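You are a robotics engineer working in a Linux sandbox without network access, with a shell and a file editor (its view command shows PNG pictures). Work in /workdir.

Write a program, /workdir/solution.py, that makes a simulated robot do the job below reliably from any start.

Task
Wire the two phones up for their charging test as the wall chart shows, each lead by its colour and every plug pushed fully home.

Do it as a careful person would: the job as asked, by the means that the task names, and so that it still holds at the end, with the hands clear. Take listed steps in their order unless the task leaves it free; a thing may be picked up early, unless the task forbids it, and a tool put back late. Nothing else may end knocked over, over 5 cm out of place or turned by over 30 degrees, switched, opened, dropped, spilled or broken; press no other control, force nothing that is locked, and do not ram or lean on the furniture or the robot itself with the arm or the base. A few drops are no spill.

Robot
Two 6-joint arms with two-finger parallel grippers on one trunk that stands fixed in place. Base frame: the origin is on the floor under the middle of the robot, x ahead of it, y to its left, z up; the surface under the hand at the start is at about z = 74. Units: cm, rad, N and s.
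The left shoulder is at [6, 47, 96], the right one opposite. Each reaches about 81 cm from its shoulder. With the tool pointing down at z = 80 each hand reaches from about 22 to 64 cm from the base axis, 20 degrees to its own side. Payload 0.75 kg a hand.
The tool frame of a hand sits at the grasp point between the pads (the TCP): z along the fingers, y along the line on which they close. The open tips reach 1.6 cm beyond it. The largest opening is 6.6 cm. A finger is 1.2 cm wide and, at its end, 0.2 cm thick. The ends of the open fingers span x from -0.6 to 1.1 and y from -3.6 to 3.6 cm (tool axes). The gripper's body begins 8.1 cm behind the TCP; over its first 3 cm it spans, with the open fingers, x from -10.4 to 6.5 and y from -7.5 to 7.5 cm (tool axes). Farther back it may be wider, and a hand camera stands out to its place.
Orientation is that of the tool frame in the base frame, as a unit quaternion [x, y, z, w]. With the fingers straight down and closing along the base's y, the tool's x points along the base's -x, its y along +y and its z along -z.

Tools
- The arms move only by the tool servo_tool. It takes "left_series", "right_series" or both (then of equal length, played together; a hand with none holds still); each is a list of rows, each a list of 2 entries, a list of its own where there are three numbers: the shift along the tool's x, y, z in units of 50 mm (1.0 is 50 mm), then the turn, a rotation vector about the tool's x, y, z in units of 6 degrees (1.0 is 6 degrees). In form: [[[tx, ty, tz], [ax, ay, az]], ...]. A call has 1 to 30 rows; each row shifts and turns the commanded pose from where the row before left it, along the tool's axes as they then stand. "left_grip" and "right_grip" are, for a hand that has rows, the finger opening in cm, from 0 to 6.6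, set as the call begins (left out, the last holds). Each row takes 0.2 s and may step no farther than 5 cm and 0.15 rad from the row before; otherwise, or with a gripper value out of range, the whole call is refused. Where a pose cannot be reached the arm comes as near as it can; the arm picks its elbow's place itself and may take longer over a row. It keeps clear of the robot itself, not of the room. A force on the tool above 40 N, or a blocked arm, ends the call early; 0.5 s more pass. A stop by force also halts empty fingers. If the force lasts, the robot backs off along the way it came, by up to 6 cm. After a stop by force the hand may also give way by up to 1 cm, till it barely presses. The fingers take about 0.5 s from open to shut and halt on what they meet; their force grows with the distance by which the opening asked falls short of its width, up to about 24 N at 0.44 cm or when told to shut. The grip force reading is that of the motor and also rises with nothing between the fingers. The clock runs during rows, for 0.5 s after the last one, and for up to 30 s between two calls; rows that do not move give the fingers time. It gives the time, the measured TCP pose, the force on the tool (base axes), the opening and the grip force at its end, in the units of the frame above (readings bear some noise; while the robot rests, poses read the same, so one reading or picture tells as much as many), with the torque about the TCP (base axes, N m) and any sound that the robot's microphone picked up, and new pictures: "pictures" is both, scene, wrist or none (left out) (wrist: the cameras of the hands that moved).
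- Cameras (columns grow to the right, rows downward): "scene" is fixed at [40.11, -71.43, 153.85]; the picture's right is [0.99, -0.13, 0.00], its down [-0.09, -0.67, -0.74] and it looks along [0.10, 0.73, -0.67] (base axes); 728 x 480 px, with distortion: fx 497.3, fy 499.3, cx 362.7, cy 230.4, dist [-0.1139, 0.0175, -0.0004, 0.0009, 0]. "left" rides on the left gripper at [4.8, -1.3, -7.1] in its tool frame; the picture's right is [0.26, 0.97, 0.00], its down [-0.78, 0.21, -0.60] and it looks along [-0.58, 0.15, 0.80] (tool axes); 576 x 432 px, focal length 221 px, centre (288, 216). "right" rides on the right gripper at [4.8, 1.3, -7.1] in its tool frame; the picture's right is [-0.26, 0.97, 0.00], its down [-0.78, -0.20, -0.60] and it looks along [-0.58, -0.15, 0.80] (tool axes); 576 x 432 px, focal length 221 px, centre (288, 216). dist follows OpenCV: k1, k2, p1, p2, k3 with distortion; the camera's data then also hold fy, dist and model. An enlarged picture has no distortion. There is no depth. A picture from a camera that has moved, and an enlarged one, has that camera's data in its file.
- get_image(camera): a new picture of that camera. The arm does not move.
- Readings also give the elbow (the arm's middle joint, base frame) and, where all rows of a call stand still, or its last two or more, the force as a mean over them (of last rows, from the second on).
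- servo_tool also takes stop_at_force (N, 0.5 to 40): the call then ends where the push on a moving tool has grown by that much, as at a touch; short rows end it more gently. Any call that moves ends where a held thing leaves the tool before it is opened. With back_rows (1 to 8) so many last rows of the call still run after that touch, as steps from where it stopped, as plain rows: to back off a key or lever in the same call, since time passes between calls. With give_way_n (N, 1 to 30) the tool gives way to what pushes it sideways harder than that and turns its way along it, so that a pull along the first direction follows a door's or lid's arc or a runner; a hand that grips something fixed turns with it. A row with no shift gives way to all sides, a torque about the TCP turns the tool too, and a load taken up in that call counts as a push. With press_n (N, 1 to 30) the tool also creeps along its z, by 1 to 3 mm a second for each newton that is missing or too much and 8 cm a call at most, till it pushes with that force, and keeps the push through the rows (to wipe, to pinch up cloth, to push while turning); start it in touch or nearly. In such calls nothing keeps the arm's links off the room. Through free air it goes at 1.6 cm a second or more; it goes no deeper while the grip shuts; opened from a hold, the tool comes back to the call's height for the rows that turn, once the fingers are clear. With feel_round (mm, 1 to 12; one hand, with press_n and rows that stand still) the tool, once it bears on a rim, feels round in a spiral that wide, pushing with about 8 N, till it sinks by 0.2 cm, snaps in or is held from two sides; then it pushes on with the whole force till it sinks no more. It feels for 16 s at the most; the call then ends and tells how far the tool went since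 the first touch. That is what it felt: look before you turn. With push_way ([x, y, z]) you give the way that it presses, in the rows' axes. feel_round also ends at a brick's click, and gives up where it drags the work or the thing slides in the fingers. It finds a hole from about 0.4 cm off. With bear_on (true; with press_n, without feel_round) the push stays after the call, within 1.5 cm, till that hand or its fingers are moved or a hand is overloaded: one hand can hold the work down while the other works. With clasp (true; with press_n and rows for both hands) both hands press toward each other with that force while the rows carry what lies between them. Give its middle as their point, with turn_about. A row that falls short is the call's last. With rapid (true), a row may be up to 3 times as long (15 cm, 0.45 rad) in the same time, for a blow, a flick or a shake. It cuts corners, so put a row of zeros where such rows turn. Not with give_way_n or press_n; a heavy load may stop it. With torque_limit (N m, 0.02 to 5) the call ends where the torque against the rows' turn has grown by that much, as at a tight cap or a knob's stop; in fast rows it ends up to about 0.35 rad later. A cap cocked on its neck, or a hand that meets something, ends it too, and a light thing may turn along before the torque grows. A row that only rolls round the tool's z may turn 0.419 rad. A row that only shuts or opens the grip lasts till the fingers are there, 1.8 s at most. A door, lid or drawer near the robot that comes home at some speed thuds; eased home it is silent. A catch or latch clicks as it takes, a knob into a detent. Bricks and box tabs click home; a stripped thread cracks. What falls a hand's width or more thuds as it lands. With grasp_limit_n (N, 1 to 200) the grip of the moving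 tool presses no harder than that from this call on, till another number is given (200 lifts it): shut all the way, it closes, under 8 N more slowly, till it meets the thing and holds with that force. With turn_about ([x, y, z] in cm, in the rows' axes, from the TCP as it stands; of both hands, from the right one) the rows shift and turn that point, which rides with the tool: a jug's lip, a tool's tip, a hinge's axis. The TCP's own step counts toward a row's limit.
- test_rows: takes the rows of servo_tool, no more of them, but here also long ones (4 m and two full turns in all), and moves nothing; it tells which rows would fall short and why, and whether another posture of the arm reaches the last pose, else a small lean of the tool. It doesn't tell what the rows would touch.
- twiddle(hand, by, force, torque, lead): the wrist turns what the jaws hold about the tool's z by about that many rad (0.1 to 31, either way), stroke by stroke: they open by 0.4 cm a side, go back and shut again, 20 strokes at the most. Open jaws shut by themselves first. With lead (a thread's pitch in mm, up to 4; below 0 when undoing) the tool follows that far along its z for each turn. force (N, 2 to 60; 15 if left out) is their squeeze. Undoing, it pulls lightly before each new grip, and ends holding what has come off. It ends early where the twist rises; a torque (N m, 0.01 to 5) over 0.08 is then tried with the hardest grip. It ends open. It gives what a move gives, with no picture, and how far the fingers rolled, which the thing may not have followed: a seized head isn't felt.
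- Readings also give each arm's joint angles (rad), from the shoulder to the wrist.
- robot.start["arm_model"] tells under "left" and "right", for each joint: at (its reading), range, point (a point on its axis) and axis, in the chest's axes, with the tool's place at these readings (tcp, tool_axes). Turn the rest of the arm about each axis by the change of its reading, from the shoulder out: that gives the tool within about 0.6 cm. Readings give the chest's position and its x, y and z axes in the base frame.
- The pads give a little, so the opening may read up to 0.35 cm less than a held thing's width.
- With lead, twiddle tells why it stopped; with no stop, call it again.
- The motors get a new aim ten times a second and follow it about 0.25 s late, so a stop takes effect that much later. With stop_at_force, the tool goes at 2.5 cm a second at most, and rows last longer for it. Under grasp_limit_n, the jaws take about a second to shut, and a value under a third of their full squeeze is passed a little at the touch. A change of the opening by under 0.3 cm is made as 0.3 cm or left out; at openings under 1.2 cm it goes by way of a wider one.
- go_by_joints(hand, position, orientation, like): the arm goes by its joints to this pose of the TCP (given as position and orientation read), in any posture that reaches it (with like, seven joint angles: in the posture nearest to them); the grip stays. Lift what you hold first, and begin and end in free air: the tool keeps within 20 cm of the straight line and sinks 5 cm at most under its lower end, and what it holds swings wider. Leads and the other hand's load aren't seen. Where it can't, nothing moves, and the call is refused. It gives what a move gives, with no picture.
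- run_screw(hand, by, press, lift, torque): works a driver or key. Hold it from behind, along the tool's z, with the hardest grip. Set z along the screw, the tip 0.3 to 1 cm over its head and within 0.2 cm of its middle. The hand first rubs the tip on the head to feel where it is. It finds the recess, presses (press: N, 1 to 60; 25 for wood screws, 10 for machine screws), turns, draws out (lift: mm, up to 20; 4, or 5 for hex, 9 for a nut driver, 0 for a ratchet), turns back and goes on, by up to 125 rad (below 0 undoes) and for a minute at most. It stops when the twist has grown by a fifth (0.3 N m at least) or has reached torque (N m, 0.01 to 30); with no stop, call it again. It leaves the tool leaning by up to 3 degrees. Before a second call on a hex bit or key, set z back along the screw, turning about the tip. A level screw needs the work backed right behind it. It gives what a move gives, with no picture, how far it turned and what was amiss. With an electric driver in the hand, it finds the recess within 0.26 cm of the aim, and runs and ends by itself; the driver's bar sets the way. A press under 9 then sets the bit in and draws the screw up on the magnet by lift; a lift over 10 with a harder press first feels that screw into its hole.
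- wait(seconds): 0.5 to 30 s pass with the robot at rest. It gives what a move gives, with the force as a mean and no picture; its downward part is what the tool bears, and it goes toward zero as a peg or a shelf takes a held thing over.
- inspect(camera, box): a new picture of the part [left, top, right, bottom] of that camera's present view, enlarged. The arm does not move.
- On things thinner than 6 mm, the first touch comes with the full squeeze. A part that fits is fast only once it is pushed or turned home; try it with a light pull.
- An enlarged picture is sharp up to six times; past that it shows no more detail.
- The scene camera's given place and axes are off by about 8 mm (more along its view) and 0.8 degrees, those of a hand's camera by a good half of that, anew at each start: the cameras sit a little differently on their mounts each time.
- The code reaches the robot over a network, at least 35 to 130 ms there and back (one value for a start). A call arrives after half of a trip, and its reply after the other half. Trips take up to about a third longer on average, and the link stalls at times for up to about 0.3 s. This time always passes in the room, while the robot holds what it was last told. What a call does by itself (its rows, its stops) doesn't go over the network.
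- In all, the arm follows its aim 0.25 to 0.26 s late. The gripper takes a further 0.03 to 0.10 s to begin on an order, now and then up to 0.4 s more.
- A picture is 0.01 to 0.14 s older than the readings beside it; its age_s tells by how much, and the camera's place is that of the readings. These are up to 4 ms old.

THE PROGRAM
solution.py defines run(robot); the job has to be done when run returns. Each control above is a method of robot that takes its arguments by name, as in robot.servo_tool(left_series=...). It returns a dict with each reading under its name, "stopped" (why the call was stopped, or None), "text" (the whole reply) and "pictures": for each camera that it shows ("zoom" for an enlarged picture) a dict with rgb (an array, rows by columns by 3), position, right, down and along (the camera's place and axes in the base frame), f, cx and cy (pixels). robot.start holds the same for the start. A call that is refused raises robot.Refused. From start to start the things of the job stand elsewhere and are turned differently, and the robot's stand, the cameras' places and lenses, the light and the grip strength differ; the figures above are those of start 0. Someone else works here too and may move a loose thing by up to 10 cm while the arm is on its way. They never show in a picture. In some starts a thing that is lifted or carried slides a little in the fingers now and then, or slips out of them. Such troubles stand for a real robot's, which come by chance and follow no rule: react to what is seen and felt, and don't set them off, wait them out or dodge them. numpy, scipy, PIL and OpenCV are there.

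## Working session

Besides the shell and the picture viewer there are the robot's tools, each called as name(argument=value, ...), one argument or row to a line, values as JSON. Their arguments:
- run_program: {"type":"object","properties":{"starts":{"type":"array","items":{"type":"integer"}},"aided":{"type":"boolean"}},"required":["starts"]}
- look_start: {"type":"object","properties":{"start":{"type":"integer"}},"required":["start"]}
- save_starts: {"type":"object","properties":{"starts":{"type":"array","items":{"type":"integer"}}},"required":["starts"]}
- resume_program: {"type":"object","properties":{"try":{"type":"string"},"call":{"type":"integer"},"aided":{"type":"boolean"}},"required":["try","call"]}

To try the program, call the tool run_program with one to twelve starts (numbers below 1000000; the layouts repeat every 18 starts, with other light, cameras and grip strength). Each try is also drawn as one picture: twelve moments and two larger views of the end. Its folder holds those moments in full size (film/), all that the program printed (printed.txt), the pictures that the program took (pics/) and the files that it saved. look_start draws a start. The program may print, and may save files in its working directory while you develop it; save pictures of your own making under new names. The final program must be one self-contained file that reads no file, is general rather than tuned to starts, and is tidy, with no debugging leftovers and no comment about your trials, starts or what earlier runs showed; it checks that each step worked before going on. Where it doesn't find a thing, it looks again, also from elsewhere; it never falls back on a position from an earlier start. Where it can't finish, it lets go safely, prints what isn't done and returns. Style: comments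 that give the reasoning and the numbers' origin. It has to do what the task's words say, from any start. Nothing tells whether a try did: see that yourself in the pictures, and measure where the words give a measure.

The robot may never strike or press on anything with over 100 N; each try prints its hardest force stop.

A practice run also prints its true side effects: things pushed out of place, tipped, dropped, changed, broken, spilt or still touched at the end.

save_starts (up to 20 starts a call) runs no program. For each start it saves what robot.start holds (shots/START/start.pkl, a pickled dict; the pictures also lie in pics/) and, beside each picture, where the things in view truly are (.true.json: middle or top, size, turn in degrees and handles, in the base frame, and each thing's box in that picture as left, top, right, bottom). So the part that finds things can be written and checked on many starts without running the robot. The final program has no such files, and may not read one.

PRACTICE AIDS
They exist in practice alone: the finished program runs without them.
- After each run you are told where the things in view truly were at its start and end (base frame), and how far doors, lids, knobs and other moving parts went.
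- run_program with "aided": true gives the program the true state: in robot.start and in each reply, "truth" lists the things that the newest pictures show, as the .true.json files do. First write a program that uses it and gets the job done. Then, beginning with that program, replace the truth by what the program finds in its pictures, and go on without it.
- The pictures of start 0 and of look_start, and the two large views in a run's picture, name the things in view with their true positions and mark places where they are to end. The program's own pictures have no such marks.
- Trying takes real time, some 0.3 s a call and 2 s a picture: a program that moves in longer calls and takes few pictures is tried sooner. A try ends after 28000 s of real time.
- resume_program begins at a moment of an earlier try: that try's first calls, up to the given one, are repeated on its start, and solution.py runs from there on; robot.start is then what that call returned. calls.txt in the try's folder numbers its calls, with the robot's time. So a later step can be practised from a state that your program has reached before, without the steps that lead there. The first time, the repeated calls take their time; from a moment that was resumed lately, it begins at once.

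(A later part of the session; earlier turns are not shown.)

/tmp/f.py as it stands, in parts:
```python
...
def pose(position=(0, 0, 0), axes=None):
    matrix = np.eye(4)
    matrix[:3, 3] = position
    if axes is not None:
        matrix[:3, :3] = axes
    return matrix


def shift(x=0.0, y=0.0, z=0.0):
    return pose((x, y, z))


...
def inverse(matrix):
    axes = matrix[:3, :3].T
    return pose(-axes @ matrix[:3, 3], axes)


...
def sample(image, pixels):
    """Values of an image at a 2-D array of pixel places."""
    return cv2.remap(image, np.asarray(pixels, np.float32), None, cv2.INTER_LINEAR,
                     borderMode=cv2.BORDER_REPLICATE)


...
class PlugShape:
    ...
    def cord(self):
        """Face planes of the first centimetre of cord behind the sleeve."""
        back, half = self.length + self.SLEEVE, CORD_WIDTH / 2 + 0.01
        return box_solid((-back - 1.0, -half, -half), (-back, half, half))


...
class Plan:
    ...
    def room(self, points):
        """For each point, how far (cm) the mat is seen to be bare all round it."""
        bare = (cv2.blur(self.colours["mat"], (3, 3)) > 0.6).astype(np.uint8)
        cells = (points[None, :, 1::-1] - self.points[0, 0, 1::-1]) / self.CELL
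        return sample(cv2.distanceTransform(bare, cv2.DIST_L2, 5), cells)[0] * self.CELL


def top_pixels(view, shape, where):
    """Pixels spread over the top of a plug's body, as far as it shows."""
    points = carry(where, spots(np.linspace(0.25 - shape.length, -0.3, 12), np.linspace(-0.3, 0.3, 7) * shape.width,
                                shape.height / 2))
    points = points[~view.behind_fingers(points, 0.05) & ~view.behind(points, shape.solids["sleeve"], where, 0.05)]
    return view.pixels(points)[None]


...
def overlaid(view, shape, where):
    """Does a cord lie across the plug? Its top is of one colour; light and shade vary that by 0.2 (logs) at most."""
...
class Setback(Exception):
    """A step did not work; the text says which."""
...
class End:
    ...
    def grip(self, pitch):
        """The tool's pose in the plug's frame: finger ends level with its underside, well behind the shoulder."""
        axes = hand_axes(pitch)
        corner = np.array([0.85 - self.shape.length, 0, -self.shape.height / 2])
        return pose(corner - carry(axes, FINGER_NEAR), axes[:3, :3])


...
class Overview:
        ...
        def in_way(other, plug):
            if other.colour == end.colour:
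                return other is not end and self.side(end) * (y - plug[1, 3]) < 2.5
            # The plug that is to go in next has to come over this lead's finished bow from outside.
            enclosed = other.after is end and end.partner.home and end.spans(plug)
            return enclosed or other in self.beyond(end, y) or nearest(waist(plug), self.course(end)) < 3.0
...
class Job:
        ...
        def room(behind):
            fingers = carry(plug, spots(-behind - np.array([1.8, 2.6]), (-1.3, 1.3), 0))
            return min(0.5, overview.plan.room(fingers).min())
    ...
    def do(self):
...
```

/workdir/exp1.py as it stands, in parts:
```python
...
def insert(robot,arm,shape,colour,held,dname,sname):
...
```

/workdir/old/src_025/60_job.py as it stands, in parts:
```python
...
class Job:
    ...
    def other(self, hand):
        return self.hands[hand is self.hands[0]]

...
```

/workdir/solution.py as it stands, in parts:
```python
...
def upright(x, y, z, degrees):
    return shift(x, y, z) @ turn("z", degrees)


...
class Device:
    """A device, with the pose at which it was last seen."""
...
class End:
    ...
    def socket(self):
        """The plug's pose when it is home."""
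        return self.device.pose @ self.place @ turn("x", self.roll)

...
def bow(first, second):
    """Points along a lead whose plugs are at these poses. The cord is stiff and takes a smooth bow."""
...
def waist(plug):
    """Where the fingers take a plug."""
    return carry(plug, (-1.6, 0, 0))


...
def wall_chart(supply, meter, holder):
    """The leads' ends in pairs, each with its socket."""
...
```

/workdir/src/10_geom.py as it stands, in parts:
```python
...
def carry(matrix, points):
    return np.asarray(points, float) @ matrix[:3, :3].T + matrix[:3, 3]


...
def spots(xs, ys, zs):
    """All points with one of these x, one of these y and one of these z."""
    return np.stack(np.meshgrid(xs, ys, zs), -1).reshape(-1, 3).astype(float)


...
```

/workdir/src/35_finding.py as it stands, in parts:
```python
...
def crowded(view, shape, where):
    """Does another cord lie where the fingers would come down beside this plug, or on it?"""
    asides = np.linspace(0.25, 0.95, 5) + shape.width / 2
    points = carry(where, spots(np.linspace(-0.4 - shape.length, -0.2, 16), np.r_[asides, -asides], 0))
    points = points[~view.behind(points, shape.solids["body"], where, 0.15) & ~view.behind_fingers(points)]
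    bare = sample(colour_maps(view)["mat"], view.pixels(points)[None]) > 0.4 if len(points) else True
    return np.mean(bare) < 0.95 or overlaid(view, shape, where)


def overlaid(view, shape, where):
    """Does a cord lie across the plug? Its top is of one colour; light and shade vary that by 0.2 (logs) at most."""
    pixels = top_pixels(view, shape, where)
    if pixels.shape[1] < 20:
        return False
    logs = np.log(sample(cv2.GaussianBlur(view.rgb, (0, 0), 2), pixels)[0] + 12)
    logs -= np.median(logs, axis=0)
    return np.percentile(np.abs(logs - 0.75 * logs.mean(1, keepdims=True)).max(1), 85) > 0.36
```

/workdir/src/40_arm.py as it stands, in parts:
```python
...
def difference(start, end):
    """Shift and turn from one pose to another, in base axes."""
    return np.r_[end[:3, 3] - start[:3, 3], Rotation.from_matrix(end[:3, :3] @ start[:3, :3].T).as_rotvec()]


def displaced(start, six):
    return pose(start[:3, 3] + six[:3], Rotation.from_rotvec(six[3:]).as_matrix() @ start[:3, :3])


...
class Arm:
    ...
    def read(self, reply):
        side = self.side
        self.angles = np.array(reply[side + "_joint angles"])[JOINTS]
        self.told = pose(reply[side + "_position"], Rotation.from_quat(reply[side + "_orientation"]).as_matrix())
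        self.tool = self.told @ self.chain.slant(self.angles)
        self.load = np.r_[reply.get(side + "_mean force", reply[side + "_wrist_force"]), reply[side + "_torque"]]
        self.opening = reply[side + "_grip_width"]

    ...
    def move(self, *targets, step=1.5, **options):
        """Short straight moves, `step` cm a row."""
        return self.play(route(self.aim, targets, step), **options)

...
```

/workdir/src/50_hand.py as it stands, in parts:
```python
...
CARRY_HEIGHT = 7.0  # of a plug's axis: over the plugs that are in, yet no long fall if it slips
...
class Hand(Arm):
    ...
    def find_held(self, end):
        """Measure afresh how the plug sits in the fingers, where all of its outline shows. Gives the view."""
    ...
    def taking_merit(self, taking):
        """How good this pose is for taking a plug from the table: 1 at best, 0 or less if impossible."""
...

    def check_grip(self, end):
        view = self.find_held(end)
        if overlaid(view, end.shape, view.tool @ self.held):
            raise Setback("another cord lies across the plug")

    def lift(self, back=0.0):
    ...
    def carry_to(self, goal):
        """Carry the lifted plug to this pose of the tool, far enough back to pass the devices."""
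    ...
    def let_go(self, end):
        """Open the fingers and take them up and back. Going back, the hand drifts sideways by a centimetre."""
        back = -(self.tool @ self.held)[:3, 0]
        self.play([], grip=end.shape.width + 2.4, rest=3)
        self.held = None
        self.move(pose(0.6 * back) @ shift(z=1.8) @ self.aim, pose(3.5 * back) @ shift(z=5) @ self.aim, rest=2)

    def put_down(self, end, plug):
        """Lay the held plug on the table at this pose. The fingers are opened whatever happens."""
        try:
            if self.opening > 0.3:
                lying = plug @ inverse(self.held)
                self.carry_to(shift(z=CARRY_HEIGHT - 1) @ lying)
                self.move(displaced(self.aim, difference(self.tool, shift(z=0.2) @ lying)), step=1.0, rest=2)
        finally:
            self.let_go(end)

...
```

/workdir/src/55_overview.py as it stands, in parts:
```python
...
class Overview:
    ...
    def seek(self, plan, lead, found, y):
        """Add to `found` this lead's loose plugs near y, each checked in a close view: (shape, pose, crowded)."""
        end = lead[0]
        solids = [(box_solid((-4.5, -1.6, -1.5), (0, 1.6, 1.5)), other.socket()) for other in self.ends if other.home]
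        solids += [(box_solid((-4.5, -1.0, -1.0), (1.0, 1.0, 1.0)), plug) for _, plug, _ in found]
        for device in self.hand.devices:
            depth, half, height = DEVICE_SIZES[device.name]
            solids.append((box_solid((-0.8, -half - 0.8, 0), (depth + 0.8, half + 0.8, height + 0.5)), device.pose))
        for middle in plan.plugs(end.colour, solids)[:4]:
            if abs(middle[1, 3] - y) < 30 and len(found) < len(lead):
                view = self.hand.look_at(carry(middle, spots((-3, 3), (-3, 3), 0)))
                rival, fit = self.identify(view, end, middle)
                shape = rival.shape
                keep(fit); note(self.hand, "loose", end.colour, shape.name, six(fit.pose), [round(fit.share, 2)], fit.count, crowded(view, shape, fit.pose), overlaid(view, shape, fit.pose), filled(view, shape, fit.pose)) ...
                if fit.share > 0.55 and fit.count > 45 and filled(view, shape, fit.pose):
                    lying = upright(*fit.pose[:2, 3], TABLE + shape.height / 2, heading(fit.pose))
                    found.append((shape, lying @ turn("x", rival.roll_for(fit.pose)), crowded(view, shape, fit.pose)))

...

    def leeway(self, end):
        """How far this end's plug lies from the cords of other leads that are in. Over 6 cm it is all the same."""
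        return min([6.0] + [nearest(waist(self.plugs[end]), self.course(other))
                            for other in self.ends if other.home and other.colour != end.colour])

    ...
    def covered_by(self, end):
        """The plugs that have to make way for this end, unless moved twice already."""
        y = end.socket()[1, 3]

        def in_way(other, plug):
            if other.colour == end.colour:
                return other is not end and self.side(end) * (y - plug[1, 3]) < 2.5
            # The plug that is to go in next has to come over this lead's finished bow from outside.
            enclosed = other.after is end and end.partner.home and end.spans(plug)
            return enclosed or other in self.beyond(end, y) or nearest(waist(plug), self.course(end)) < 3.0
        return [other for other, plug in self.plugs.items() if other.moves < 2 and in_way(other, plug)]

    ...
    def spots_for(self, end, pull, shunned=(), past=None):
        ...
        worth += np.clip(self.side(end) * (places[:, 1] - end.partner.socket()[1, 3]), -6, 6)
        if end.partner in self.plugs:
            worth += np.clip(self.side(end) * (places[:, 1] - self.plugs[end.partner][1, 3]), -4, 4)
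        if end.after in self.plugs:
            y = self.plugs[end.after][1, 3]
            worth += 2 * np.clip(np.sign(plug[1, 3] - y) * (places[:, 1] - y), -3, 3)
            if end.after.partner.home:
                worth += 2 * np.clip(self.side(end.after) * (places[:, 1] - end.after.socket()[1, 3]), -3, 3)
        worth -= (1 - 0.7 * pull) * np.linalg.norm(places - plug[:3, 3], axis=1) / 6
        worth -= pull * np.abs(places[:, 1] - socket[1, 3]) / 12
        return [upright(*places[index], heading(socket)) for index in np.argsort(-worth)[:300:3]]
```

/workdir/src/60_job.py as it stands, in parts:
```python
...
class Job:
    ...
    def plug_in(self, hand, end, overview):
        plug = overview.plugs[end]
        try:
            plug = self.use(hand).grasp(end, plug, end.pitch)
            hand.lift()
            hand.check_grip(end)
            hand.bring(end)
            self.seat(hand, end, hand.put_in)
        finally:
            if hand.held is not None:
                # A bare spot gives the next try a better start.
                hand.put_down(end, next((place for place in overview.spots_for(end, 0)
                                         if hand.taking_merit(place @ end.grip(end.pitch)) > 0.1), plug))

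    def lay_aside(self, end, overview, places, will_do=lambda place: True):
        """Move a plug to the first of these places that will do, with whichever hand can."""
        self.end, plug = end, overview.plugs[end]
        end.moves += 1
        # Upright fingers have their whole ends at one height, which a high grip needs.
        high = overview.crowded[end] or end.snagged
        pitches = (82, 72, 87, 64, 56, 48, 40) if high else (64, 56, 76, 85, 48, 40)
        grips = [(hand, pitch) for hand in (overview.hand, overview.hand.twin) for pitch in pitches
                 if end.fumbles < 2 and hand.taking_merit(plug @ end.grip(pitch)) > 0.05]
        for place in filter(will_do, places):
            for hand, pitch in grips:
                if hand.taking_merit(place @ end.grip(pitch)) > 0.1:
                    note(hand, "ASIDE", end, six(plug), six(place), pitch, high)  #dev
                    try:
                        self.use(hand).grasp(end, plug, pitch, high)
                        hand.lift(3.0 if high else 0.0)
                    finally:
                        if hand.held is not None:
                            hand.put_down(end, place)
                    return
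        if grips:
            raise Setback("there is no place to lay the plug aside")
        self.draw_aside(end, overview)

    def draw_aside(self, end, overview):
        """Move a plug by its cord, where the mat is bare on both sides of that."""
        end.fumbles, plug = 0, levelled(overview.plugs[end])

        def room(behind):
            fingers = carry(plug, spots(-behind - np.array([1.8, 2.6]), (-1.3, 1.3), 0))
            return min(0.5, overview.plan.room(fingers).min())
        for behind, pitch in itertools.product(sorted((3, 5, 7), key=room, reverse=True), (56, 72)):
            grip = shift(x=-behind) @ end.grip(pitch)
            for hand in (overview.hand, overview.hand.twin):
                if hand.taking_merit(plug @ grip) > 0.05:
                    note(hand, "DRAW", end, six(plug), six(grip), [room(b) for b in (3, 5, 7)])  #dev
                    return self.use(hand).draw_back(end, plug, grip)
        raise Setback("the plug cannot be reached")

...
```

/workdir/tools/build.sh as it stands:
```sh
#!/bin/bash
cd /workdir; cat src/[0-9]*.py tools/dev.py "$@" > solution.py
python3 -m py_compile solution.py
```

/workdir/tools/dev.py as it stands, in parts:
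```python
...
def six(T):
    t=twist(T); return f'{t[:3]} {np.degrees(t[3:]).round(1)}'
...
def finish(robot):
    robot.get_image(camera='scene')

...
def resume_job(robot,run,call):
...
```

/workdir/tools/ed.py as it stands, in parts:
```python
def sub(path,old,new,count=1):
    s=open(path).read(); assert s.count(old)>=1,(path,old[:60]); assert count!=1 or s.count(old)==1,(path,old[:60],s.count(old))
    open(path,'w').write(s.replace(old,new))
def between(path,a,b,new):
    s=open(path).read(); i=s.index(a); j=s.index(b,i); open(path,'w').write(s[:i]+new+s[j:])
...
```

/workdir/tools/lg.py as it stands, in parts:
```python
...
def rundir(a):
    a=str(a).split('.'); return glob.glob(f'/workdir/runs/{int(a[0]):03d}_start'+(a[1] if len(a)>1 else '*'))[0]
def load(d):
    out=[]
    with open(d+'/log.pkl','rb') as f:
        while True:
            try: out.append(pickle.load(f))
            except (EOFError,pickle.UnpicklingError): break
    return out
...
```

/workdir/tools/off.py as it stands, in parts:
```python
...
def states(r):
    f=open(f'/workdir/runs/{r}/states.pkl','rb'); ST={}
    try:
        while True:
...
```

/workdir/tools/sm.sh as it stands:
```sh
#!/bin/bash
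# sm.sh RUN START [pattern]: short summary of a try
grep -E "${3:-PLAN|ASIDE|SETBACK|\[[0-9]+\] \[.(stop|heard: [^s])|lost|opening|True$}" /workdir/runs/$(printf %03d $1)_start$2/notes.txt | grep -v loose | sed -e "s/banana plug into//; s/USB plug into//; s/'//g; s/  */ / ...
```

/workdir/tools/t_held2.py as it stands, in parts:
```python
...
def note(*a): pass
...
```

```bash
cd /workdir && cat tools/ed.py; cp -r src old/src_054; cat > /tmp/e1.py <<'E'
exec(open('tools/ed.py').read())
between(F,'def overlaid(','@@END@@','') if False else None
s=open(F).read()
i=s.index('def overlaid(')
s=s[:i]+'''def overlaid(view, shape, where, percent):
    """Does a cord cover more than so many percent of the plug's top?

    That is of one colour. Light and shade vary it by 0.3 (logs) at most, and gloss fades a strong colour by a fifth.
    """
    pixels = top_pixels(view, shape, where)
    if pixels.shape[1] < 20:
        return False
    logs = np.log(sample(cv2.GaussianBlur(view.rgb, (0, 0), 2), pixels)[0] + 12)
    low, high = np.percentile(logs - 0.75 * logs.mean(1, keepdims=True), (percent, 100 - percent), axis=0)
    return (high - low).max() > 0.32 + 0.2 * np.ptp((low + high) / 2)
'''
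s=s.replace('''    return np.mean(bare) < 0.95 or overlaid(view, shape, where)
''','''    # Seen from afar, one of the top's seven lines of points can fall beside it.
    return np.mean(bare) < 0.95 or overlaid(view, shape, where, 15)
''')
open(F,'w').write(s)
sub(O,'overlaid(view, shape, fit.pose)','overlaid(view, shape, fit.pose, 15)')
sub(H,'''    def check_grip(self, end):
        view = self.find_held(end)
        if overlaid(view, end.shape, view.tool @ self.held):
            raise Setback("another cord lies across the plug")
''','''    def check_grip(self, end, plug):
        """Lay the plug back at `plug` if it has lifted another cord. Carried on, that would wind round a finger."""
        view = self.find_held(end)
        end.snagged = overlaid(view, end.shape, view.tool @ self.held, 12)
        if end.snagged:
            self.lower(plug)
            self.let_go(end)
            raise Setback("another cord lies across the plug")
''')
sub(H,'''    def put_down(self, end, plug):
        """Lay the held plug on the table at this pose. The fingers are opened whatever happens."""
        try:
            if self.opening > 0.3:
                lying = plug @ inverse(self.held)
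                self.carry_to(shift(z=CARRY_HEIGHT - 1) @ lying)
                self.move(displaced(self.aim, difference(self.tool, shift(z=0.2) @ lying)), step=1.0, rest=2)
''','''    def lower(self, plug):
        lying = shift(z=0.2) @ plug @ inverse(self.held)
        self.move(displaced(self.aim, difference(self.tool, lying)), step=1.0, rest=2)

    def put_down(self, end, plug):
        """Lay the held plug on the table at this pose. The fingers are opened whatever happens."""
        try:
            if self.opening > 0.3:
                self.carry_to(shift(z=CARRY_HEIGHT - 1) @ plug @ inverse(self.held))
                self.lower(plug)
''')
sub(J,'hand.check_grip(end)','hand.check_grip(end, plug)')
E
python3 /tmp/e1.py; grep -n "get_image" -B1 runs/053_start10815/calls.txt | sed -n 1,60p | tr '\n' ';'; grep -n "OPTIONS" runs/054_start10815/notes.txt; cat exp10.py
```

```text
def sub(path,old,new,count=1):
    s=open(path).read(); assert s.count(old)>=1,(path,old[:60]); assert count!=1 or s.count(old)==1,(path,old[:60],s.count(old))
    open(path,'w').write(s.replace(old,new))
def between(path,a,b,new):
    s=open(path).read(); i=s.index(a); j=s.index(b,i); open(path,'w').write(s[:i]+new+s[j:])
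B,G,V,S,F,A,H,O,J=['/workdir/src/'+n for n in('38_bench.py','10_geom.py','20_view.py','30_shapes.py','35_finding.py','40_arm.py','50_hand.py','55_overview.py','60_job.py')]
2-2 5.6 s servo_tool;3:3 5.8 s get_image;4-4 10.1 s servo_tool;5:5 10.2 s get_image;--;7-7 14.0 s servo_tool;8:8 14.1 s get_image;--;10-10 18.1 s servo_tool;11:11 18.2 s get_image;--;13-13 23.4 s servo_tool;14:14 23.5 s get_image;--;16-16 28.2 s servo_tool;17:17 28.3 s get_image;--;20-20 34.7 s servo_tool;21:21 34.8 s get_image;--;24-24 43.3 s servo_tool;25:25 43.4 s get_image;26-26 46.9 s servo_tool;27:27 47.0 s get_image;--;30-30 52.2 s servo_tool;31:31 52.3 s get_image;--;33-33 56.7 s servo_tool;34:34 56.8 s get_image;--;36-36 62.2 s servo_tool;37:37 62.3 s get_image;--;39-39 67.5 s servo_tool;40:40 67.6 s get_image;--;43-43 74.2 s servo_tool;44:44 74.3 s get_image;--;46-46 79.6 s servo_tool;47:47 79.7 s get_image;--;55-55 90.1 s servo_tool;56:56 90.2 s get_image;--;100-100 165.1 s servo_tool;101:101 165.2 s get_image;--;109-109 178.4 s servo_tool;110:110 178.5 s get_image;--;154-154 243.2 s servo_tool;155:155 243.3 s get_image;--;161-161 254.4 s servo_tool;162:162 254.6 s get_image;--;186-186 296.4 s servo_tool;187:187 296.6 s get_image;24:54 R OPTIONS [('blue', 'meter', 0)]
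57:109 R OPTIONS [('white', 'meter', 3)]
63:117 L OPTIONS [('red', 'meter', 8), ('red', 'supply', 1), ('black', 'supply', 0), ('black', 'meter', 1)]
95:162 L OPTIONS [('red', 'meter', 8), ('red', 'supply', 1), ('black', 'meter', 1)]
102:171 R OPTIONS [('white', 'meter', 3)]
113:192 L OPTIONS [('red', 'meter', 8), ('red', 'supply', 0), ('black', 'meter', 1)]
127:217 L OPTIONS [('red', 'meter', 0), ('red', 'supply', 1), ('black', 'meter', 1)]
157:270 L OPTIONS [('red', 'supply', 1), ('black', 'meter', 1)]
163:278 R OPTIONS [('white', 'meter', 2)]
173:299 L OPTIONS [('red', 'supply', 2), ('black', 'meter', 1)]
178:306 R OPTIONS [('white', 'meter', 2)]
188:325 L OPTIONS [('red', 'supply', 0), ('black', 'meter', 0)]
203:354 L OPTIONS [('red', 'supply', 0), ('black', 'meter', 0)]
233:404 L OPTIONS [('red', 'supply', 0)]
237:410 R OPTIONS [('white', 'meter', 2)]
268:459 R OPTIONS [('white', 'meter', 2)]
278:477 R OPTIONS [('white', 'meter', 0)]
305:526 R OPTIONS [('blue', 'holder', 1)]
314:544 R OPTIONS [('blue', 'holder', 0)]
338:585 R OPTIONS [('white', 'holder', 0)]
_run=run
def run(robot):
    st=robot.start
    if st['left_joint angles'][3]>0.3:
        k=int(abs(st['left_position'][0])*100)%2
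        for side,e in (('left',(0.1,0.26)[k]),('right',(0.26,0.1)[k])):
            c=Chain(st,side); a=np.array([0.75,0.95,e,0,2.19-e,0.75]); a[4]=min(a[4],2.1); T=c.forward(a)[0]
            r=robot.go_by_joints(hand=side,position=T[:3,3].tolist(),orientation=Rotation.from_matrix(T[:3,:3]).as_quat().tolist(),like=np.insert(a,2,0).tolist())
            print(side,r[side+'_joint angles'],r[side+'_position'])
        r=robot.wait(seconds=1)
        pics={c:robot.get_image(camera=c)['pictures'][c] for c in('left','right')}
        class P:
            start={**st,**r,'pictures':pics}; Refused=robot.Refused
            def __getattr__(self,n): return getattr(robot,n)
        return _run(P())
    _run(robot)
```

```bash
cd /workdir && python3 - <<'E'
import sys; sys.path.insert(0,'tools')
from lg import *
L=load(rundir('54')); print([(n,name) for n,name,kw,d in L[346:356]])
E
cat > exp11.py <<'E'
def run(robot):
    robot,job=resume_job(robot,'054_start10815',349)
    left,right=job.hands
    for e in job.ends:
        e.home=(e.colour=='red') or (e.colour,e.device.name) in(('black','supply'),('blue','meter'))
        e.snagged=False; e.fumbles=0
        if e.colour=='red': e.hand=left; e.pitch=52; e.roll=0
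        if (e.colour,e.device.name)==('black','meter'): e.moves=2
    job.watcher=left
    note(left,'RESUMED',six(left.tool),six(left.aim),six(right.tool),six(right.aim),left.parked,right.parked)
    job.do(); finish(robot)
E
sed -n 345,350p runs/054_start10815/calls.txt; bash tools/build.sh exp11.py
```

```text
[(346, 'servo_tool'), (347, 'get_image'), (348, 'inspect'), (349, 'inspect'), (350, 'servo_tool'), (351, 'get_image'), (352, 'servo_tool'), (353, 'get_image'), (354, 'inspect'), (355, 'servo_tool')]
345 585.5 s servo_tool
346 589.4 s servo_tool
347 589.5 s get_image
348 590.7 s inspect
349 592.4 s inspect
350 596.1 s servo_tool
```

```bash
cd /workdir && sed -i 's/,349)/,346)/' exp11.py && bash tools/build.sh exp11.py && echo ok
```

```text
ok
```

resume_program(
  try="053_start10815",
  call=335,
  aided=true,
)

```text
start 10815: the program ran to its end; ended at 1301 s after 463 calls; force stops 0; side effects: none; picture: runs/055_start10815/film.png
truly, at the start (base frame, cm): red lead middle [33.8, -12.0, 74.3]; red banana plug middle [42.3, -2.9, 74.5], turned -62.0 degrees; red banana plug middle [46.1, -9.9, 74.5], turned -62.0 degrees; black lead middle [33.0, 3.5, 74.3]; black banana plug middle [41.7, 12.4, 74.5], turned -63.0 degrees; black banana plug middle [45.4, 5.3, 74.5], turned -63.0 degrees; blue lead middle [28.7, -24.7, 74.2]; blue wide usb plug middle [38.7, -18.0, 74.5], turned -76.0 degrees; blue small usb plug middle [40.7, -25.8, 74.4], turned -76.0 degrees; white lead middle [26.2, -43.9, 74.2]; white wide usb plug middle [33.4, -34.2, 74.5], turned -56.0 degrees; white small usb plug middle [37.9, -40.8, 74.4], turned -56.0 degrees; phone holder middle [57.4, -32.8, 76.3], turned -92.0 degrees; charge meter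 middle [58.0, -9.5, 78.8], turned -90.0 degrees
truly, at the end (base frame, cm): red lead middle [42.4, 0.9, 76.0]; red banana plug middle [57.2, 6.5, 78.0], turned -92.0 degrees; red banana plug middle [49.6, -6.5, 78.0], turned -90.0 degrees; black lead middle [43.2, 8.0, 75.9]; black banana plug middle [57.5, 12.5, 78.0], turned -92.0 degrees; black banana plug middle [50.0, -2.0, 78.0], turned -90.0 degrees; blue lead middle [38.6, -27.0, 76.0]; blue wide usb plug middle [49.7, -17.1, 78.0], turned -89.0 degrees; blue small usb plug middle [48.3, -37.9, 78.0], turned -95.0 degrees; white lead middle [38.3, -18.7, 76.0]; white wide usb plug middle [49.7, -12.3, 78.0], turned -89.0 degrees; white small usb plug middle [48.7, -27.0, 78.0], turned -92.0 degrees; phone holder middle [57.4, -32.8, 76.3], turned -92.0 degrees
Not done: red banana plug into meter PLUS: the place is out of reach.
```

```bash
cd /workdir && bash tools/sm.sh 55 10815 'RESUMED|PLAN|ASIDE|DRAW|SETBACK|SEATED|\[[0-9]+\] \[.(stop|heard)|lost|opening|True$'; sed -n 1,45p runs/055_start10815/notes.txt | cut -c1-170
```

```text
0 L RESUMED [ 39.32 10.29 104.02] [ -22.7 -175.5 0.8] [ 39.53 10.22 103.89] [ -23.1 -175.5 0.6] [ 28.16 -37.85 104.03] [ 0. 179.6 
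4 L PLAN black meter MINUS 0.69 left 64 -15 0.83
18 L SETBACK black meter MINUS another cord lies across the plug
36 R ASIDE white wide meter OUT A [ 34.52 -33.37 74.48] [ 0. 0. 34.2] [ 42. -21. 74.48] [0. 0. 0.4] 82 True
57 R PLAN white wide meter OUT A 0.83 right 52 0 0.83
 [101] [heard: snap]
101 R push 13 [0.4 0.05 0.16] [-6.36 3.23 -2.07] True
121 R ASIDE white small holder white phone [ 38.72 -40.48 74.41] [ 0. 0. -68.6] [ 38. -42. 74.41] [ 0. 0. -1.2] 64 False
141 R PLAN blue small holder blue phone 0.57 right 76 0 0.57
 [176] [heard: snap]
176 R push 16 [ 0.63 -0.05 0.02] [-13.07 0. -1.45] True
186 R PLAN white small holder white phone 0.93 right 52 0 0.93
 [215] [heard: snap]
215 R push 13 [0.43 0.03 0.12] [-5.35 2.45 -4.02] True
224 L ASIDE black meter MINUS [37.76 -0.35 74.55] [ 0. 0. -62.9] [34. -6. 74.55] [0. 0. 0.5] 82 True
 [237] [stopped in row 7 (left hand): the arm was blocked; the commanded pose is now the measured one]
241 L PLAN black meter MINUS 0.76 left 64 -15 0.84
 [277] [heard: snap]
277 L push 13 [ 1.24 -0.04 -0.05] [-7.88 -2.73 -2.89] True
288 L SEATED red meter PLUS [-0.35 0.01 -0.02] [ 7.8 -0.5 -0.1] 1.0 64 (0.99, 143)
292 L SEATED red meter PLUS [-0.35 0.01 -0.02] [ 8. -0.6 -0.2] 1.0 66 (0.99, 147)
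293 L SETBACK red meter PLUS the place is out of reach
303 L SEATED black meter MINUS [ 0. -0. -0.] [ 0.1 -0.2 0.4] 0.97 65 (0.97, 110)
307 L SEATED red supply PLUS [ 0.06 -0.01 -0.01] [-13.6 -0.1 -0.1] 0.96 50 (1.0, 96)
311 L SEATED black supply MINUS [ 0.04 0.01 -0.01] [ 1. -0.1 0.3] 0.83 44 (0.99, 93)
316 R SEATED blue small holder blue phone [ 0.01 0. -0. ] [ 0.7 -0.5 -2.4] 1.0 65 (0.94, 49)
320 R SEATED white small holder white phone [ 0.03 -0. 0.01] [-0.3 0.8 0. ] 1.0 57 (0.87, 52)
324 R SEATED blue wide meter OUT B [ 0. -0.01 0.03] [-0.1 -3.8 1.7] 1.0 91 (0.99, 77)
328 R SEATED white wide meter OUT A [-0.06 0.01 0.07] [-0. -3.3 1. ] 1.0 90 (0.98, 113)
332 R SEATED blue small holder blue phone [-0. 0.01 -0. ] [ 0.8 -0.1 -2.5] 1.0 66 (0.96, 51)
336 R SEATED white small holder white phone [ 0.05 -0.01 0.01] [-0.2 0.3 0.1] 1.0 57 (0.88, 53)
340 R SEATED blue wide meter OUT B [ 0. -0.01 0.03] [-0.1 -3.9 1.8] 1.0 91 (0.99, 76)
344 R SEATED white wide meter OUT A [-0.06 0.02 0.07] [-0.1 -3.3 1. ] 1.0 90 (1.0, 111)
349 L SEATED red meter PLUS [-0.35 0.01 -0.02] [ 8. -0.4 -0.2] 1.0 64 (0.99, 145)
353 L SEATED red meter PLUS [-0.36 0.01 -0.02] [ 8.3 -0.5 -0.3] 0.98 65 (0.99, 146)
354 L SETBACK red meter PLUS the place is out of reach
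364 L SEATED black meter MINUS [ 0.01 0.02 -0.01] [ 2.8 -0.1 0.8] 0.92 54 (0.98, 109)
368 L SEATED red supply PLUS [ 0.06 -0.01 -0.01] [-13.9 -0.1 -0.1] 1.0 53 (1.0, 98)
372 L SEATED black supply MINUS [ 0.03 0.01 -0.01] [ 0.6 -0.1 0.3] 0.89 50 (0.99, 92)
376 L SEATED red meter PLUS [-0.35 0.01 -0.02] [ 8. -0.5 -0.1] 1.0 64 (0.99, 146)
380 L SEATED red meter PLUS [-0.34 0. -0.01] [ 8. -0.8 -0.3] 1.0 65 (0.99, 142)
381 L SETBACK red meter PLUS the place is out of reach
391 L SEATED black meter MINUS [ 0.02 0.02 -0.01] [ 2.1 -0.2 0.7] 0.97 56 (0.98, 111)
395 L SEATED red supply PLUS [ 0.06 -0.01 -0.01] [-13.7 -0.1 -0. ] 1.0 53 (1.0, 100)
399 L SEATED black supply MINUS [ 0.04 0.02 -0.01] [ 1.5 -0.2 0.4] 0.8 44 (1.0, 95)
404 R SEATED blue small holder blue phone [-0.02 0. 0.01] [-0.7 0.4 -2.5] 1.0 68 (0.96, 50)
408 R SEATED white small holder white phone [ 0.04 -0.01 0.01] [-0.4 0.6 0. ] 1.0 57 (0.86, 51)
412 R SEATED blue wide meter OUT B [ 0. -0.01 0.03] [-0. -3.9 1.8] 1.0 91 (0.99, 78)
416 R SEATED white wide meter OUT A [-0.06 0.01 0.07] [-0.1 -3.3 1. ] 1.0 90 (0.98, 110)
420 R SEATED blue small holder blue phone [ 0.02 0. -0.01] [ 1. -0.8 -2.5] 1.0 65 (0.94, 50)
424 R SEATED white small holder white phone [ 0.04 -0. 0.01] [-0.2 0.5 0.1] 1.0 57 (0.87, 52)
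428 R SEATED blue wide meter OUT B [-0. -0. 0.03] [-0.1 -3.9 1.8] 1.0 91 (0.99, 76)
432 R SEATED white wide meter OUT A [-0.06 0.01 0.07] [-0. -3.2 1. ] 1.0 90 (0.99, 110)
437 L SEATED red meter PLUS [-0.35 0.01 -0.02] [ 7.9 -0.5 -0. ] 1.0 64 (0.99, 141)
441 L SEATED red meter PLUS [-0.34 0. -0.01] [ 8.1 -0.7 -0.3] 1.0 65 (0.99, 143)
442 L SETBACK red meter PLUS the place is out of reach
452 L SEATED black meter MINUS [ 0.02 0. -0.01] [ 0.7 -0.4 0.3] 0.79 48 (0.97, 112)
456 L SEATED red supply PLUS [ 0.06 -0.01 -0.01] [-13.9 -0.1 -0. ] 0.98 52 (1.0, 98)
460 L SEATED black supply MINUS [ 0.04 0.02 -0.01] [ 1.1 -0.1 0.4] 0.8 45 (0.99, 95)
0 L RESUMED [ 39.32  10.29 104.02] [ -22.7 -175.5    0.8] [ 39.53  10.22 103.89] [ -23.1 -175.5    0.6] [ 28.16 -37.85 104.03] [  0.  179.6   0. ] [ 28. -38. 104.] [  0. 
3 L loose black banana [37.16  0.06 73.41] [ -1.   -1.1 -65.3] [0.88] 87 True False True
4 L loose blue small USB [ 42.8  -26.72  74.2 ] [  1.6  -1.9 -29.8] [1.0] 91 False False True
4 L OPTIONS [('black', 'meter', 0)]
4 L PLAN black banana plug into meter MINUS 0.69 left 64 -15 0.83
6 L plug [37.23  0.07 73.93] [ 12.4  13.1 -63.8] off [ 0.07  0.01 -0.62] 0.85 75
8 L plug [37.02  0.36 74.67] [ -0.7  -1.1 -65.3] off [-0.15  0.21  0.12] 0.69 63
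8 L no plug
8 L take [0.24 0.18 2.71] [0.23 0.2  2.73] [ 0.2 -0.6  0.7] [-0.71  0.44  1.65]
10 L plug [37.11  0.25 74.65] [ -0.7  -1.5 -65.8] off [-0.06  0.1   0.1 ] 0.77 66
10 L take [-0.22 -0.15  0.21] [-0.2  -0.08  0.13] [-0.1  2.3  2.3] [-5.87  9.55 10.61]
15 L held change [-0.19  0.04  0.04] [-0.4  0.9  0.6] 0.81 30 0.97
18 L SETBACK black banana plug into meter MINUS another cord lies across the plug
21 - spot supply [58.14  9.77 73.99] [ 0.1 -0.4 -1.5] 1.0 140
21 - spot meter [51.09 -9.58 73.64] [-0.1  0.1  0.4] 0.94 154
24 - spot holder [ 49.82 -32.71  74.05] [ 0.4  0.4 -1.2] 0.92 198
28 L loose black banana [37.78 -0.54 73.79] [ -0.4   1.  -63.2] [0.88] 86 True False True
29 L loose blue small USB [ 42.78 -26.71  74.21] [  1.6  -1.8 -29.9] [1.0] 91 False False True
29 L OPTIONS [('black', 'meter', 2)]
33 R loose black banana [37.71  0.05 74.11] [  6.6  -3.5 -62.8] [0.94] 88 True False True
34 R loose blue small USB [ 42.59 -26.77  74.15] [ -1.3   1.7 -31.6] [0.99] 100 False False True
35 R loose white small USB [ 39.01 -40.08  74.44] [-1.2  0.1 34.1] [1.0] 93 False False True
36 R loose white wide USB [ 34.52 -33.37  74.74] [ 0.1 -0.2 34.2] [1.0] 50 True False True
36 R OPTIONS [('white', 'meter', 2)]
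36 R ASIDE white wide USB plug into meter OUT A [ 34.52 -33.37  74.48] [ 0.   0.  34.2] [ 42.   -21.    74.48] [0.  0.  0.4] 82 True
38 R plug [ 34.36 -33.51  74.51] [ 0.1  0.6 34.2] off [-0.16 -0.14  0.03] 1.0 101
40 R plug [ 34.3  -33.55  74.71] [ 0.1 -0.1 34.2] off [-0.06 -0.04  0.2 ] 0.89 89
40 R take [ 0.74 -0.31  2.51] [ 0.74 -0.31  2.52] [-0.2 -0.1  0.1] [0.85 0.11 2.12]
42 R plug [ 34.33 -33.55  74.76] [ 0.3 -0.7 34.3] off [ 0.03 -0.    0.05] 1.0 96
42 R take [ 0.07 -0.08 -0.18] [ 0.06 -0.1  -0.2 ] [-0.3  0.5 -0.6] [ 0.28 -0.01  1.49]
44 R plug [ 34.31 -33.57  74.75] [ 0.4 -0.6 34.2] off [-0.02 -0.02 -0.01] 1.0 97
44 R take [-0.04  0.07 -0.01] [-0.04  0.07 -0.01] [-0.1 -0.   0.1] [ 0.59 -0.04  1.62]
54 R loose black banana [37.72  0.03 74.12] [  7.   -3.6 -62.8] [0.98] 92 True False True
55 R loose blue small USB [ 42.59 -26.79  74.18] [ -1.7   1.8 -31.8] [1.0] 101 False False True
56 R loose white wide USB [ 42.49 -20.34  74.67] [0.1 1.1 5.1] [1.0] 104 False False True
57 R loose white small USB [ 39.2  -41.53  74.4 ] [ -0.4  -0.1 -33.5] [1.0] 96 False False True
57 R OPTIONS [('white', 'meter', 0)]
57 R PLAN white wide USB plug into meter OUT A 0.83 right 52 0 0.83
59 R plug [ 42.35 -20.63  74.59] [0.1 1.1 5.3] off [-0.14 -0.29  0.11] 1.0 92
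61 R plug [ 42.33 -20.56  74.69] [-0.   1.2  5.3] off [-0.02  0.07  0.1 ] 1.0 90
61 R take [ 0.23 -0.54  2.2 ] [ 0.22 -0.54  2.21] [-0.6 -0.3 -0.2] [-2.13 -2.07  2.39]
63 R plug [ 42.4  -20.57  74.66] [-0.2  1.3  5.3] off [ 0.08 -0.01 -0.03] 1.0 83
63 R take [0.03 0.03 0.12] [0.03 0.03 0.12] [ 0.2 -0.  -0. ] [-4.3  -3.47  6.06]
66 R held change [-0.13  0.01  0.12] [-0.7 -0.2  0.4] 0.92 55 1.6
68 R tip [-5.05 -0.61  6.79] [-0.6 -0.2 -0.5] (0.98, 133)
```

```bash
cd /workdir && python3 tools/lg.py 55.10815 4 0.55 8-15 222-245; awk '$1>=224 && $1<=245' runs/055_start10815/notes.txt | cut -c1-160; python3 - <<'E'
import sys; sys.path.insert(0,'/workdir/tools')
from lg import *
L=load(rundir('55'))
for n,name,kw,d in L[228:241]:
    if name=='servo_tool': print(n,len(kw.get('left_series',[])),kw.get('left_grip'),d['left_position'],d['left_wrist_force'],d['left_grip_width'],d['stopped'])
E
```

```text
224 L loose black banana [37.76 -0.35 74.31] [  2.2  -0.6 -62.9] [0.96] 94 True False True
224 L OPTIONS [('black', 'meter', 2)]
224 L ASIDE black banana plug into meter MINUS [37.76 -0.35 74.55] [  0.    0.  -62.9] [34.   -6.   74.55] [0.  0.  0.5] 82 True
226 L plug [37.76 -0.51 74.35] [  1.2  -0.9 -63. ] off [-0.   -0.16 -0.2 ] 0.95 96
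228 L plug [37.8  -0.58 74.46] [  2.6  -2.6 -62.8] off [ 0.09 -0.14 -0.09] 0.94 91
228 L take [0.28 0.25 2.71] [0.28 0.26 2.73] [ 0.1 -0.7  0.3] [0.41 0.02 1.61]
230 L plug [37.78 -0.52 74.68] [ -0.3  -0.5 -64.2] off [0.02 0.01 0.13] 0.94 88
230 L take [-0.22 -0.15 -0.  ] [-0.22 -0.12 -0.04] [-0.   1.2  0.9] [-3.96  6.76  6.47]
241 L loose black banana [37.94 -6.77 74.51] [  7.   -2.7 -54.8] [0.83] 79 True False True
241 L OPTIONS [('black', 'meter', 0)]
241 L PLAN black banana plug into meter MINUS 0.76 left 64 -15 0.84
243 L plug [38.12 -7.1  74.15] [  1.2  -2.  -55.1] off [ 0.18 -0.32 -0.4 ] 0.84 78
245 L plug [38.15 -7.12 74.42] [  1.   -5.9 -55.7] off [ 0.28 -0.28 -0.13] 0.78 73
245 L take [ 0.25 -0.4   2.81] [ 0.24 -0.38  2.84] [-0.6 -0.8  0.4] [ 0.77 -0.48  1.64]
229 10 None [37.22, 0.5, 75.79] [-2.8, 7.2, 5.5] 2.89 None
231 5 0.0 [37.14, 0.24, 75.81] [-1.8, 4.3, 6.0] 0.97 None
232 3 None [37.13, 0.26, 75.81] [0.8, -1.4, 2.9] 0.97 None
233 10 None [35.93, 3.14, 78.02] [4.1, -6.5, -2.5] 0.97 None
234 13 None [35.5, -4.99, 81.88] [1.1, 11.7, -0.7] 0.97 None
235 9 None [35.34, -5.67, 76.7] [10.0, 5.0, 2.8] 0.97 None
236 3 3.5 [35.39, -5.66, 76.57] [10.0, 5.6, 3.7] 2.26 None
237 7 None [35.3, -4.08, 80.0] [-1.2, 7.1, 0.6] 2.65 stopped in row 7 (left hand): the arm was blocked; the commanded pose is now the measured one
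238 7 None [33.69, -4.28, 92.07] [-0.3, -0.4, -2.1] 3.47 None
239 13 6.6 [39.86, 9.73, 102.44] [5.8, -6.1, 2.5] 6.59 None
```

View /workdir/view/a.png

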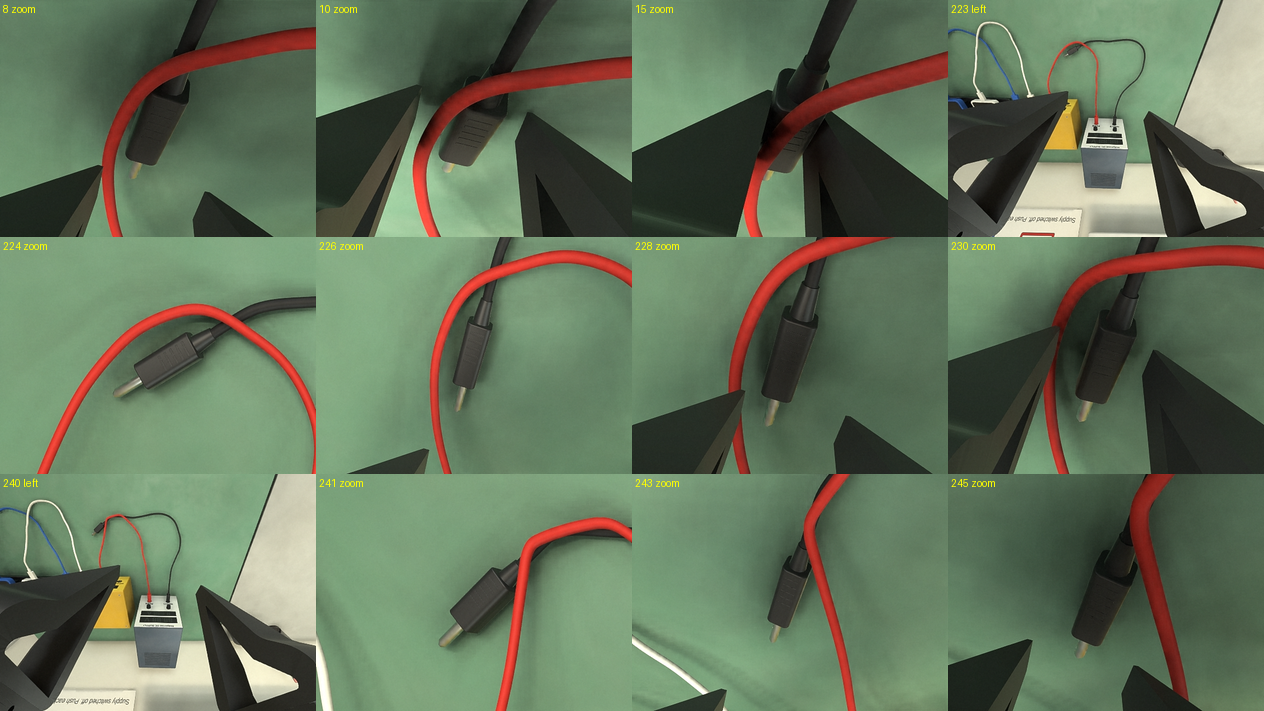

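```bash
cd /workdir && cat > tools/bow1.py <<'E'
import sys,glob,re,pickle,cv2,numpy as np,os
sys.path.insert(0,'/workdir'); sys.path.insert(0,'/workdir/tools')
from lg import load
from solution import *
for d in sorted(glob.glob('runs/0[3-5][0-9]_*')):
    if int(d[5:8])<39 or not os.path.exists(d+'/states.pkl') or not os.path.exists(d+'/notes.txt'): continue
    ST={}; L=None
    with open(d+'/states.pkl','rb') as f:
        while True:
            try: n,hs,es,ds=pickle.load(f); ST[n]=(es,ds)
            except Exception: break
    for l in open(d+'/notes.txt'):
        m=re.match(r'(\d+) ([LR]) ASIDE (\w+) (\w+).*?into (\w+).*?\[(.*?)\] \[(.*?)\] \[(.*?)\] \[(.*?)\] (\d+) (\w+)',l)
        if not m or int(m[1]) not in ST: continue
        n=int(m[1]); es,ds=ST[n]; devs=[Device(k) for k in('supply','meter','holder')]
        for a,b in zip(devs,ds): a.pose=b[0]
        ends=wall_chart(*devs)
        p=waist(upright(*np.array(m[6].split(),float),float(m[7].split()[2]))); q=waist(upright(*np.array(m[8].split(),float),float(m[9].split()[2])))
        for k in (0,2,4,6):
            if es[k][0] and es[k+1][0]:
                a,b=ends[k].socket(),ends[k+1].socket()
                poly=np.vstack([a[:3,3],bow(a,b),b[:3,3]])[:,:2].astype('f4')
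                i,o=(cv2.pointPolygonTest(poly,(float(x[0]),float(x[1])),True) for x in(p,q))
                if i>-2:
                    L=L or load(d); side='left' if m[2]=='L' else 'right'
                    seg=[x for x in L[n:n+16] if x[1]=='servo_tool']
                    F=max(np.hypot(*x[3][side+'_wrist_force'][:2]) for x in seg)
                    print(d[5:],n,m[3],m[4],m[5],'bow',ends[k].colour,'in %.1f -> %.1f'%(i,o),m[11],'F %.0f'%F,[x[3]['stopped'][-60:] for x in seg if x[3]['stopped']])
E
python3 tools/bow1.py; grep -h -A9 "DRAW" runs/04[34]_*/notes.txt | grep -E "DRAW|SETBACK|opening|stopped" | cut -c1-210
```

```text
041_start520 567 red banana meter bow blue in 2.0 -> -11.7 True F 11 []
041_start520 624 white small holder bow blue in 1.9 -> 4.9 True F 6 []
041_start520 689 red banana meter bow white in -1.3 -> -6.5 True F 8 []
041_start520 732 red banana meter bow white in -1.3 -> -6.6 True F 8 []
041_start520 1011 blue wide meter bow white in 5.5 -> -4.1 True F 6 []
042_start603 645 red banana meter bow blue in -1.5 -> -10.5 True F 5 []
042_start603 645 red banana meter bow white in 3.4 -> -5.7 True F 5 []
043_start1811 501 black banana meter bow red in 0.4 -> -4.9 True F 8 []
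044_start2711 405 black banana meter bow red in -1.7 -> -5.5 True F 6 []
055_start10815 224 black banana meter bow red in 0.6 -> -4.5 True F 12 [' arm was blocked; the commanded pose is now the measured one']
489 L DRAW black banana plug into meter MINUS [47.09 16.09 74.55] [ 0.   0.  24.1] [-7.2   0.    1.21] [  0. 146.   0.] [np.float32(0.0), 0.5, np.float32(0.49463746)]
392 L DRAW black banana plug into meter MINUS [46.92 16.22 74.55] [ 0.   0.  22.9] [-9.2   0.    1.21] [  0. 146.   0.] [np.float32(0.0), np.float32(0.42187503), np.float32(0.4414753)]
214 L DRAW red banana plug into supply PLUS [46.99  1.67 74.55] [0.  0.  0.2] [-5.2   0.    1.21] [  0. 146.   0.] [0.5, 0.5, 0.5]
467 R DRAW white small USB plug into holder white phone [ 48.63 -26.81  74.41] [  0.    0.  -30.9] [-4.8   0.    1.36] [  0. 146.   0.] [0.5, np.float32(0.4238159), np.float32(0.0534375)]
```

```bash
cd /workdir && grep -n "def nearest" -A8 src/10_geom.py; grep -n "^CORD" src/*.py; cat > /tmp/e2.py <<'E'
exec(open('tools/ed.py').read())
sub(O,'''    def leeway(self, end):
''','''    def enclosed(self, points):
        """How deep (cm) each point lies within the bow of a lead that is in at both ends; below 0 outside it.

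        Such a bow is foreseen to 2 cm, and has no more slack than that: fingers that leave it low pull a plug out.
        """
        bows = [np.float32(bow(end.socket(), end.partner.socket())[:, :2])
                for end in self.ends if end.home and end.partner.home]
        return np.array([max((cv2.pointPolygonTest(line, (x, y), True) for line in bows), default=-np.inf)
                         for x, y, _ in np.reshape(points, (-1, 3))])

    def leeway(self, end):
''')
sub(O,'''        """The plugs that have to make way for this end, unless moved twice already."""
        y = end.socket()[1, 3]
''','''        """The plugs that have to make way for this end, unless moved twice already (thrice, if it closes a bow)."""
        y, most = end.socket()[1, 3], 2 + end.partner.home
''')
sub(O,'if other.moves < 2 and in_way(other, plug)]','if other.moves < most and in_way(other, plug)]')
sub(O,'''        worth -= (1 - 0.7 * pull)''','''        # Its cord may run under the bow that it lies in, and would take that along.
        if self.enclosed(waist(plug)) > 0:
            worth += 2 * np.clip(self.enclosed(waists), -3, 2)
        worth -= (1 - 0.7 * pull)''')
sub(J,'''        grips = [(hand, pitch) for hand in (overview.hand, overview.hand.twin) for pitch in pitches
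                 if end.fumbles < 2 and hand.taking_merit(plug @ end.grip(pitch)) > 0.05]
''','''        # From under the back of a closed bow it is best drawn out by its cord.
        body, cord = overview.enclosed(carry(plug, spots((-1.6, -9), 0, 0)))
        by_cord = end.fumbles > 1 or high and end.setbacks < 3 and cord < -2 < body
        grips = [(hand, pitch) for hand in (overview.hand, overview.hand.twin) for pitch in pitches
                 if not by_cord and hand.taking_merit(plug @ end.grip(pitch)) > 0.05]
''')
sub(J,'''        """Move a plug by its cord, where the mat is bare on both sides of that."""''','''        """Move a plug by its cord, where the mat is bare on both sides of that and no bow is behind the fingers."""''')
sub(J,'''            return min(0.5, overview.plan.room(fingers).min())''','''            return min(0.5, overview.plan.room(fingers).min(), -overview.enclosed(fingers).max())''')
E
python3 /tmp/e2.py; python3 - <<'E'
s=open('/workdir/exp11.py').read()
s=s.replace("        if (e.colour,e.device.name)==('black','meter')","        if (e.colour,e.device.name)==('red','meter'): e.hand=right; e.pitch=40; e.roll=15\n        if (e.colour,e.device.name)==('black','meter')")
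open('/workdir/exp11.py','w').write(s)
E
bash tools/build.sh exp11.py; cat exp11.py
```

```text
92:def nearest(points, others):
93-    """For each point, how far off the nearest of the others is, seen from above."""
94-    return np.linalg.norm(points[..., None, :2] - others[:, :2], axis=-1).min(-1)
95-
96-
97-def hand_axes(pitch):
98-    """Tool axes with the fingers pointing along +x, `pitch` degrees downward."""
99-    return turn("y", 90.0 + pitch)
100-
src/30_shapes.py:7:CORD_WIDTH = 0.4
src/30_shapes.py:8:CORD_GAUGE = (0.2, 0.62)  # how wide a single cord reads in the fingers, which it may cross aslant
src/30_shapes.py:9:CORD_LENGTH = 37.0  # between the plugs' sleeves
def run(robot):
    robot,job=resume_job(robot,'054_start10815',346)
    left,right=job.hands
    for e in job.ends:
        e.home=(e.colour=='red') or (e.colour,e.device.name) in(('black','supply'),('blue','meter'))
        e.snagged=False; e.fumbles=0
        if e.colour=='red': e.hand=left; e.pitch=52; e.roll=0
        if (e.colour,e.device.name)==('red','meter'): e.hand=right; e.pitch=40; e.roll=15
        if (e.colour,e.device.name)==('black','meter'): e.moves=2
    job.watcher=left
    note(left,'RESUMED',six(left.tool),six(left.aim),six(right.tool),six(right.aim),left.parked,right.parked)
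    job.do(); finish(robot)
```

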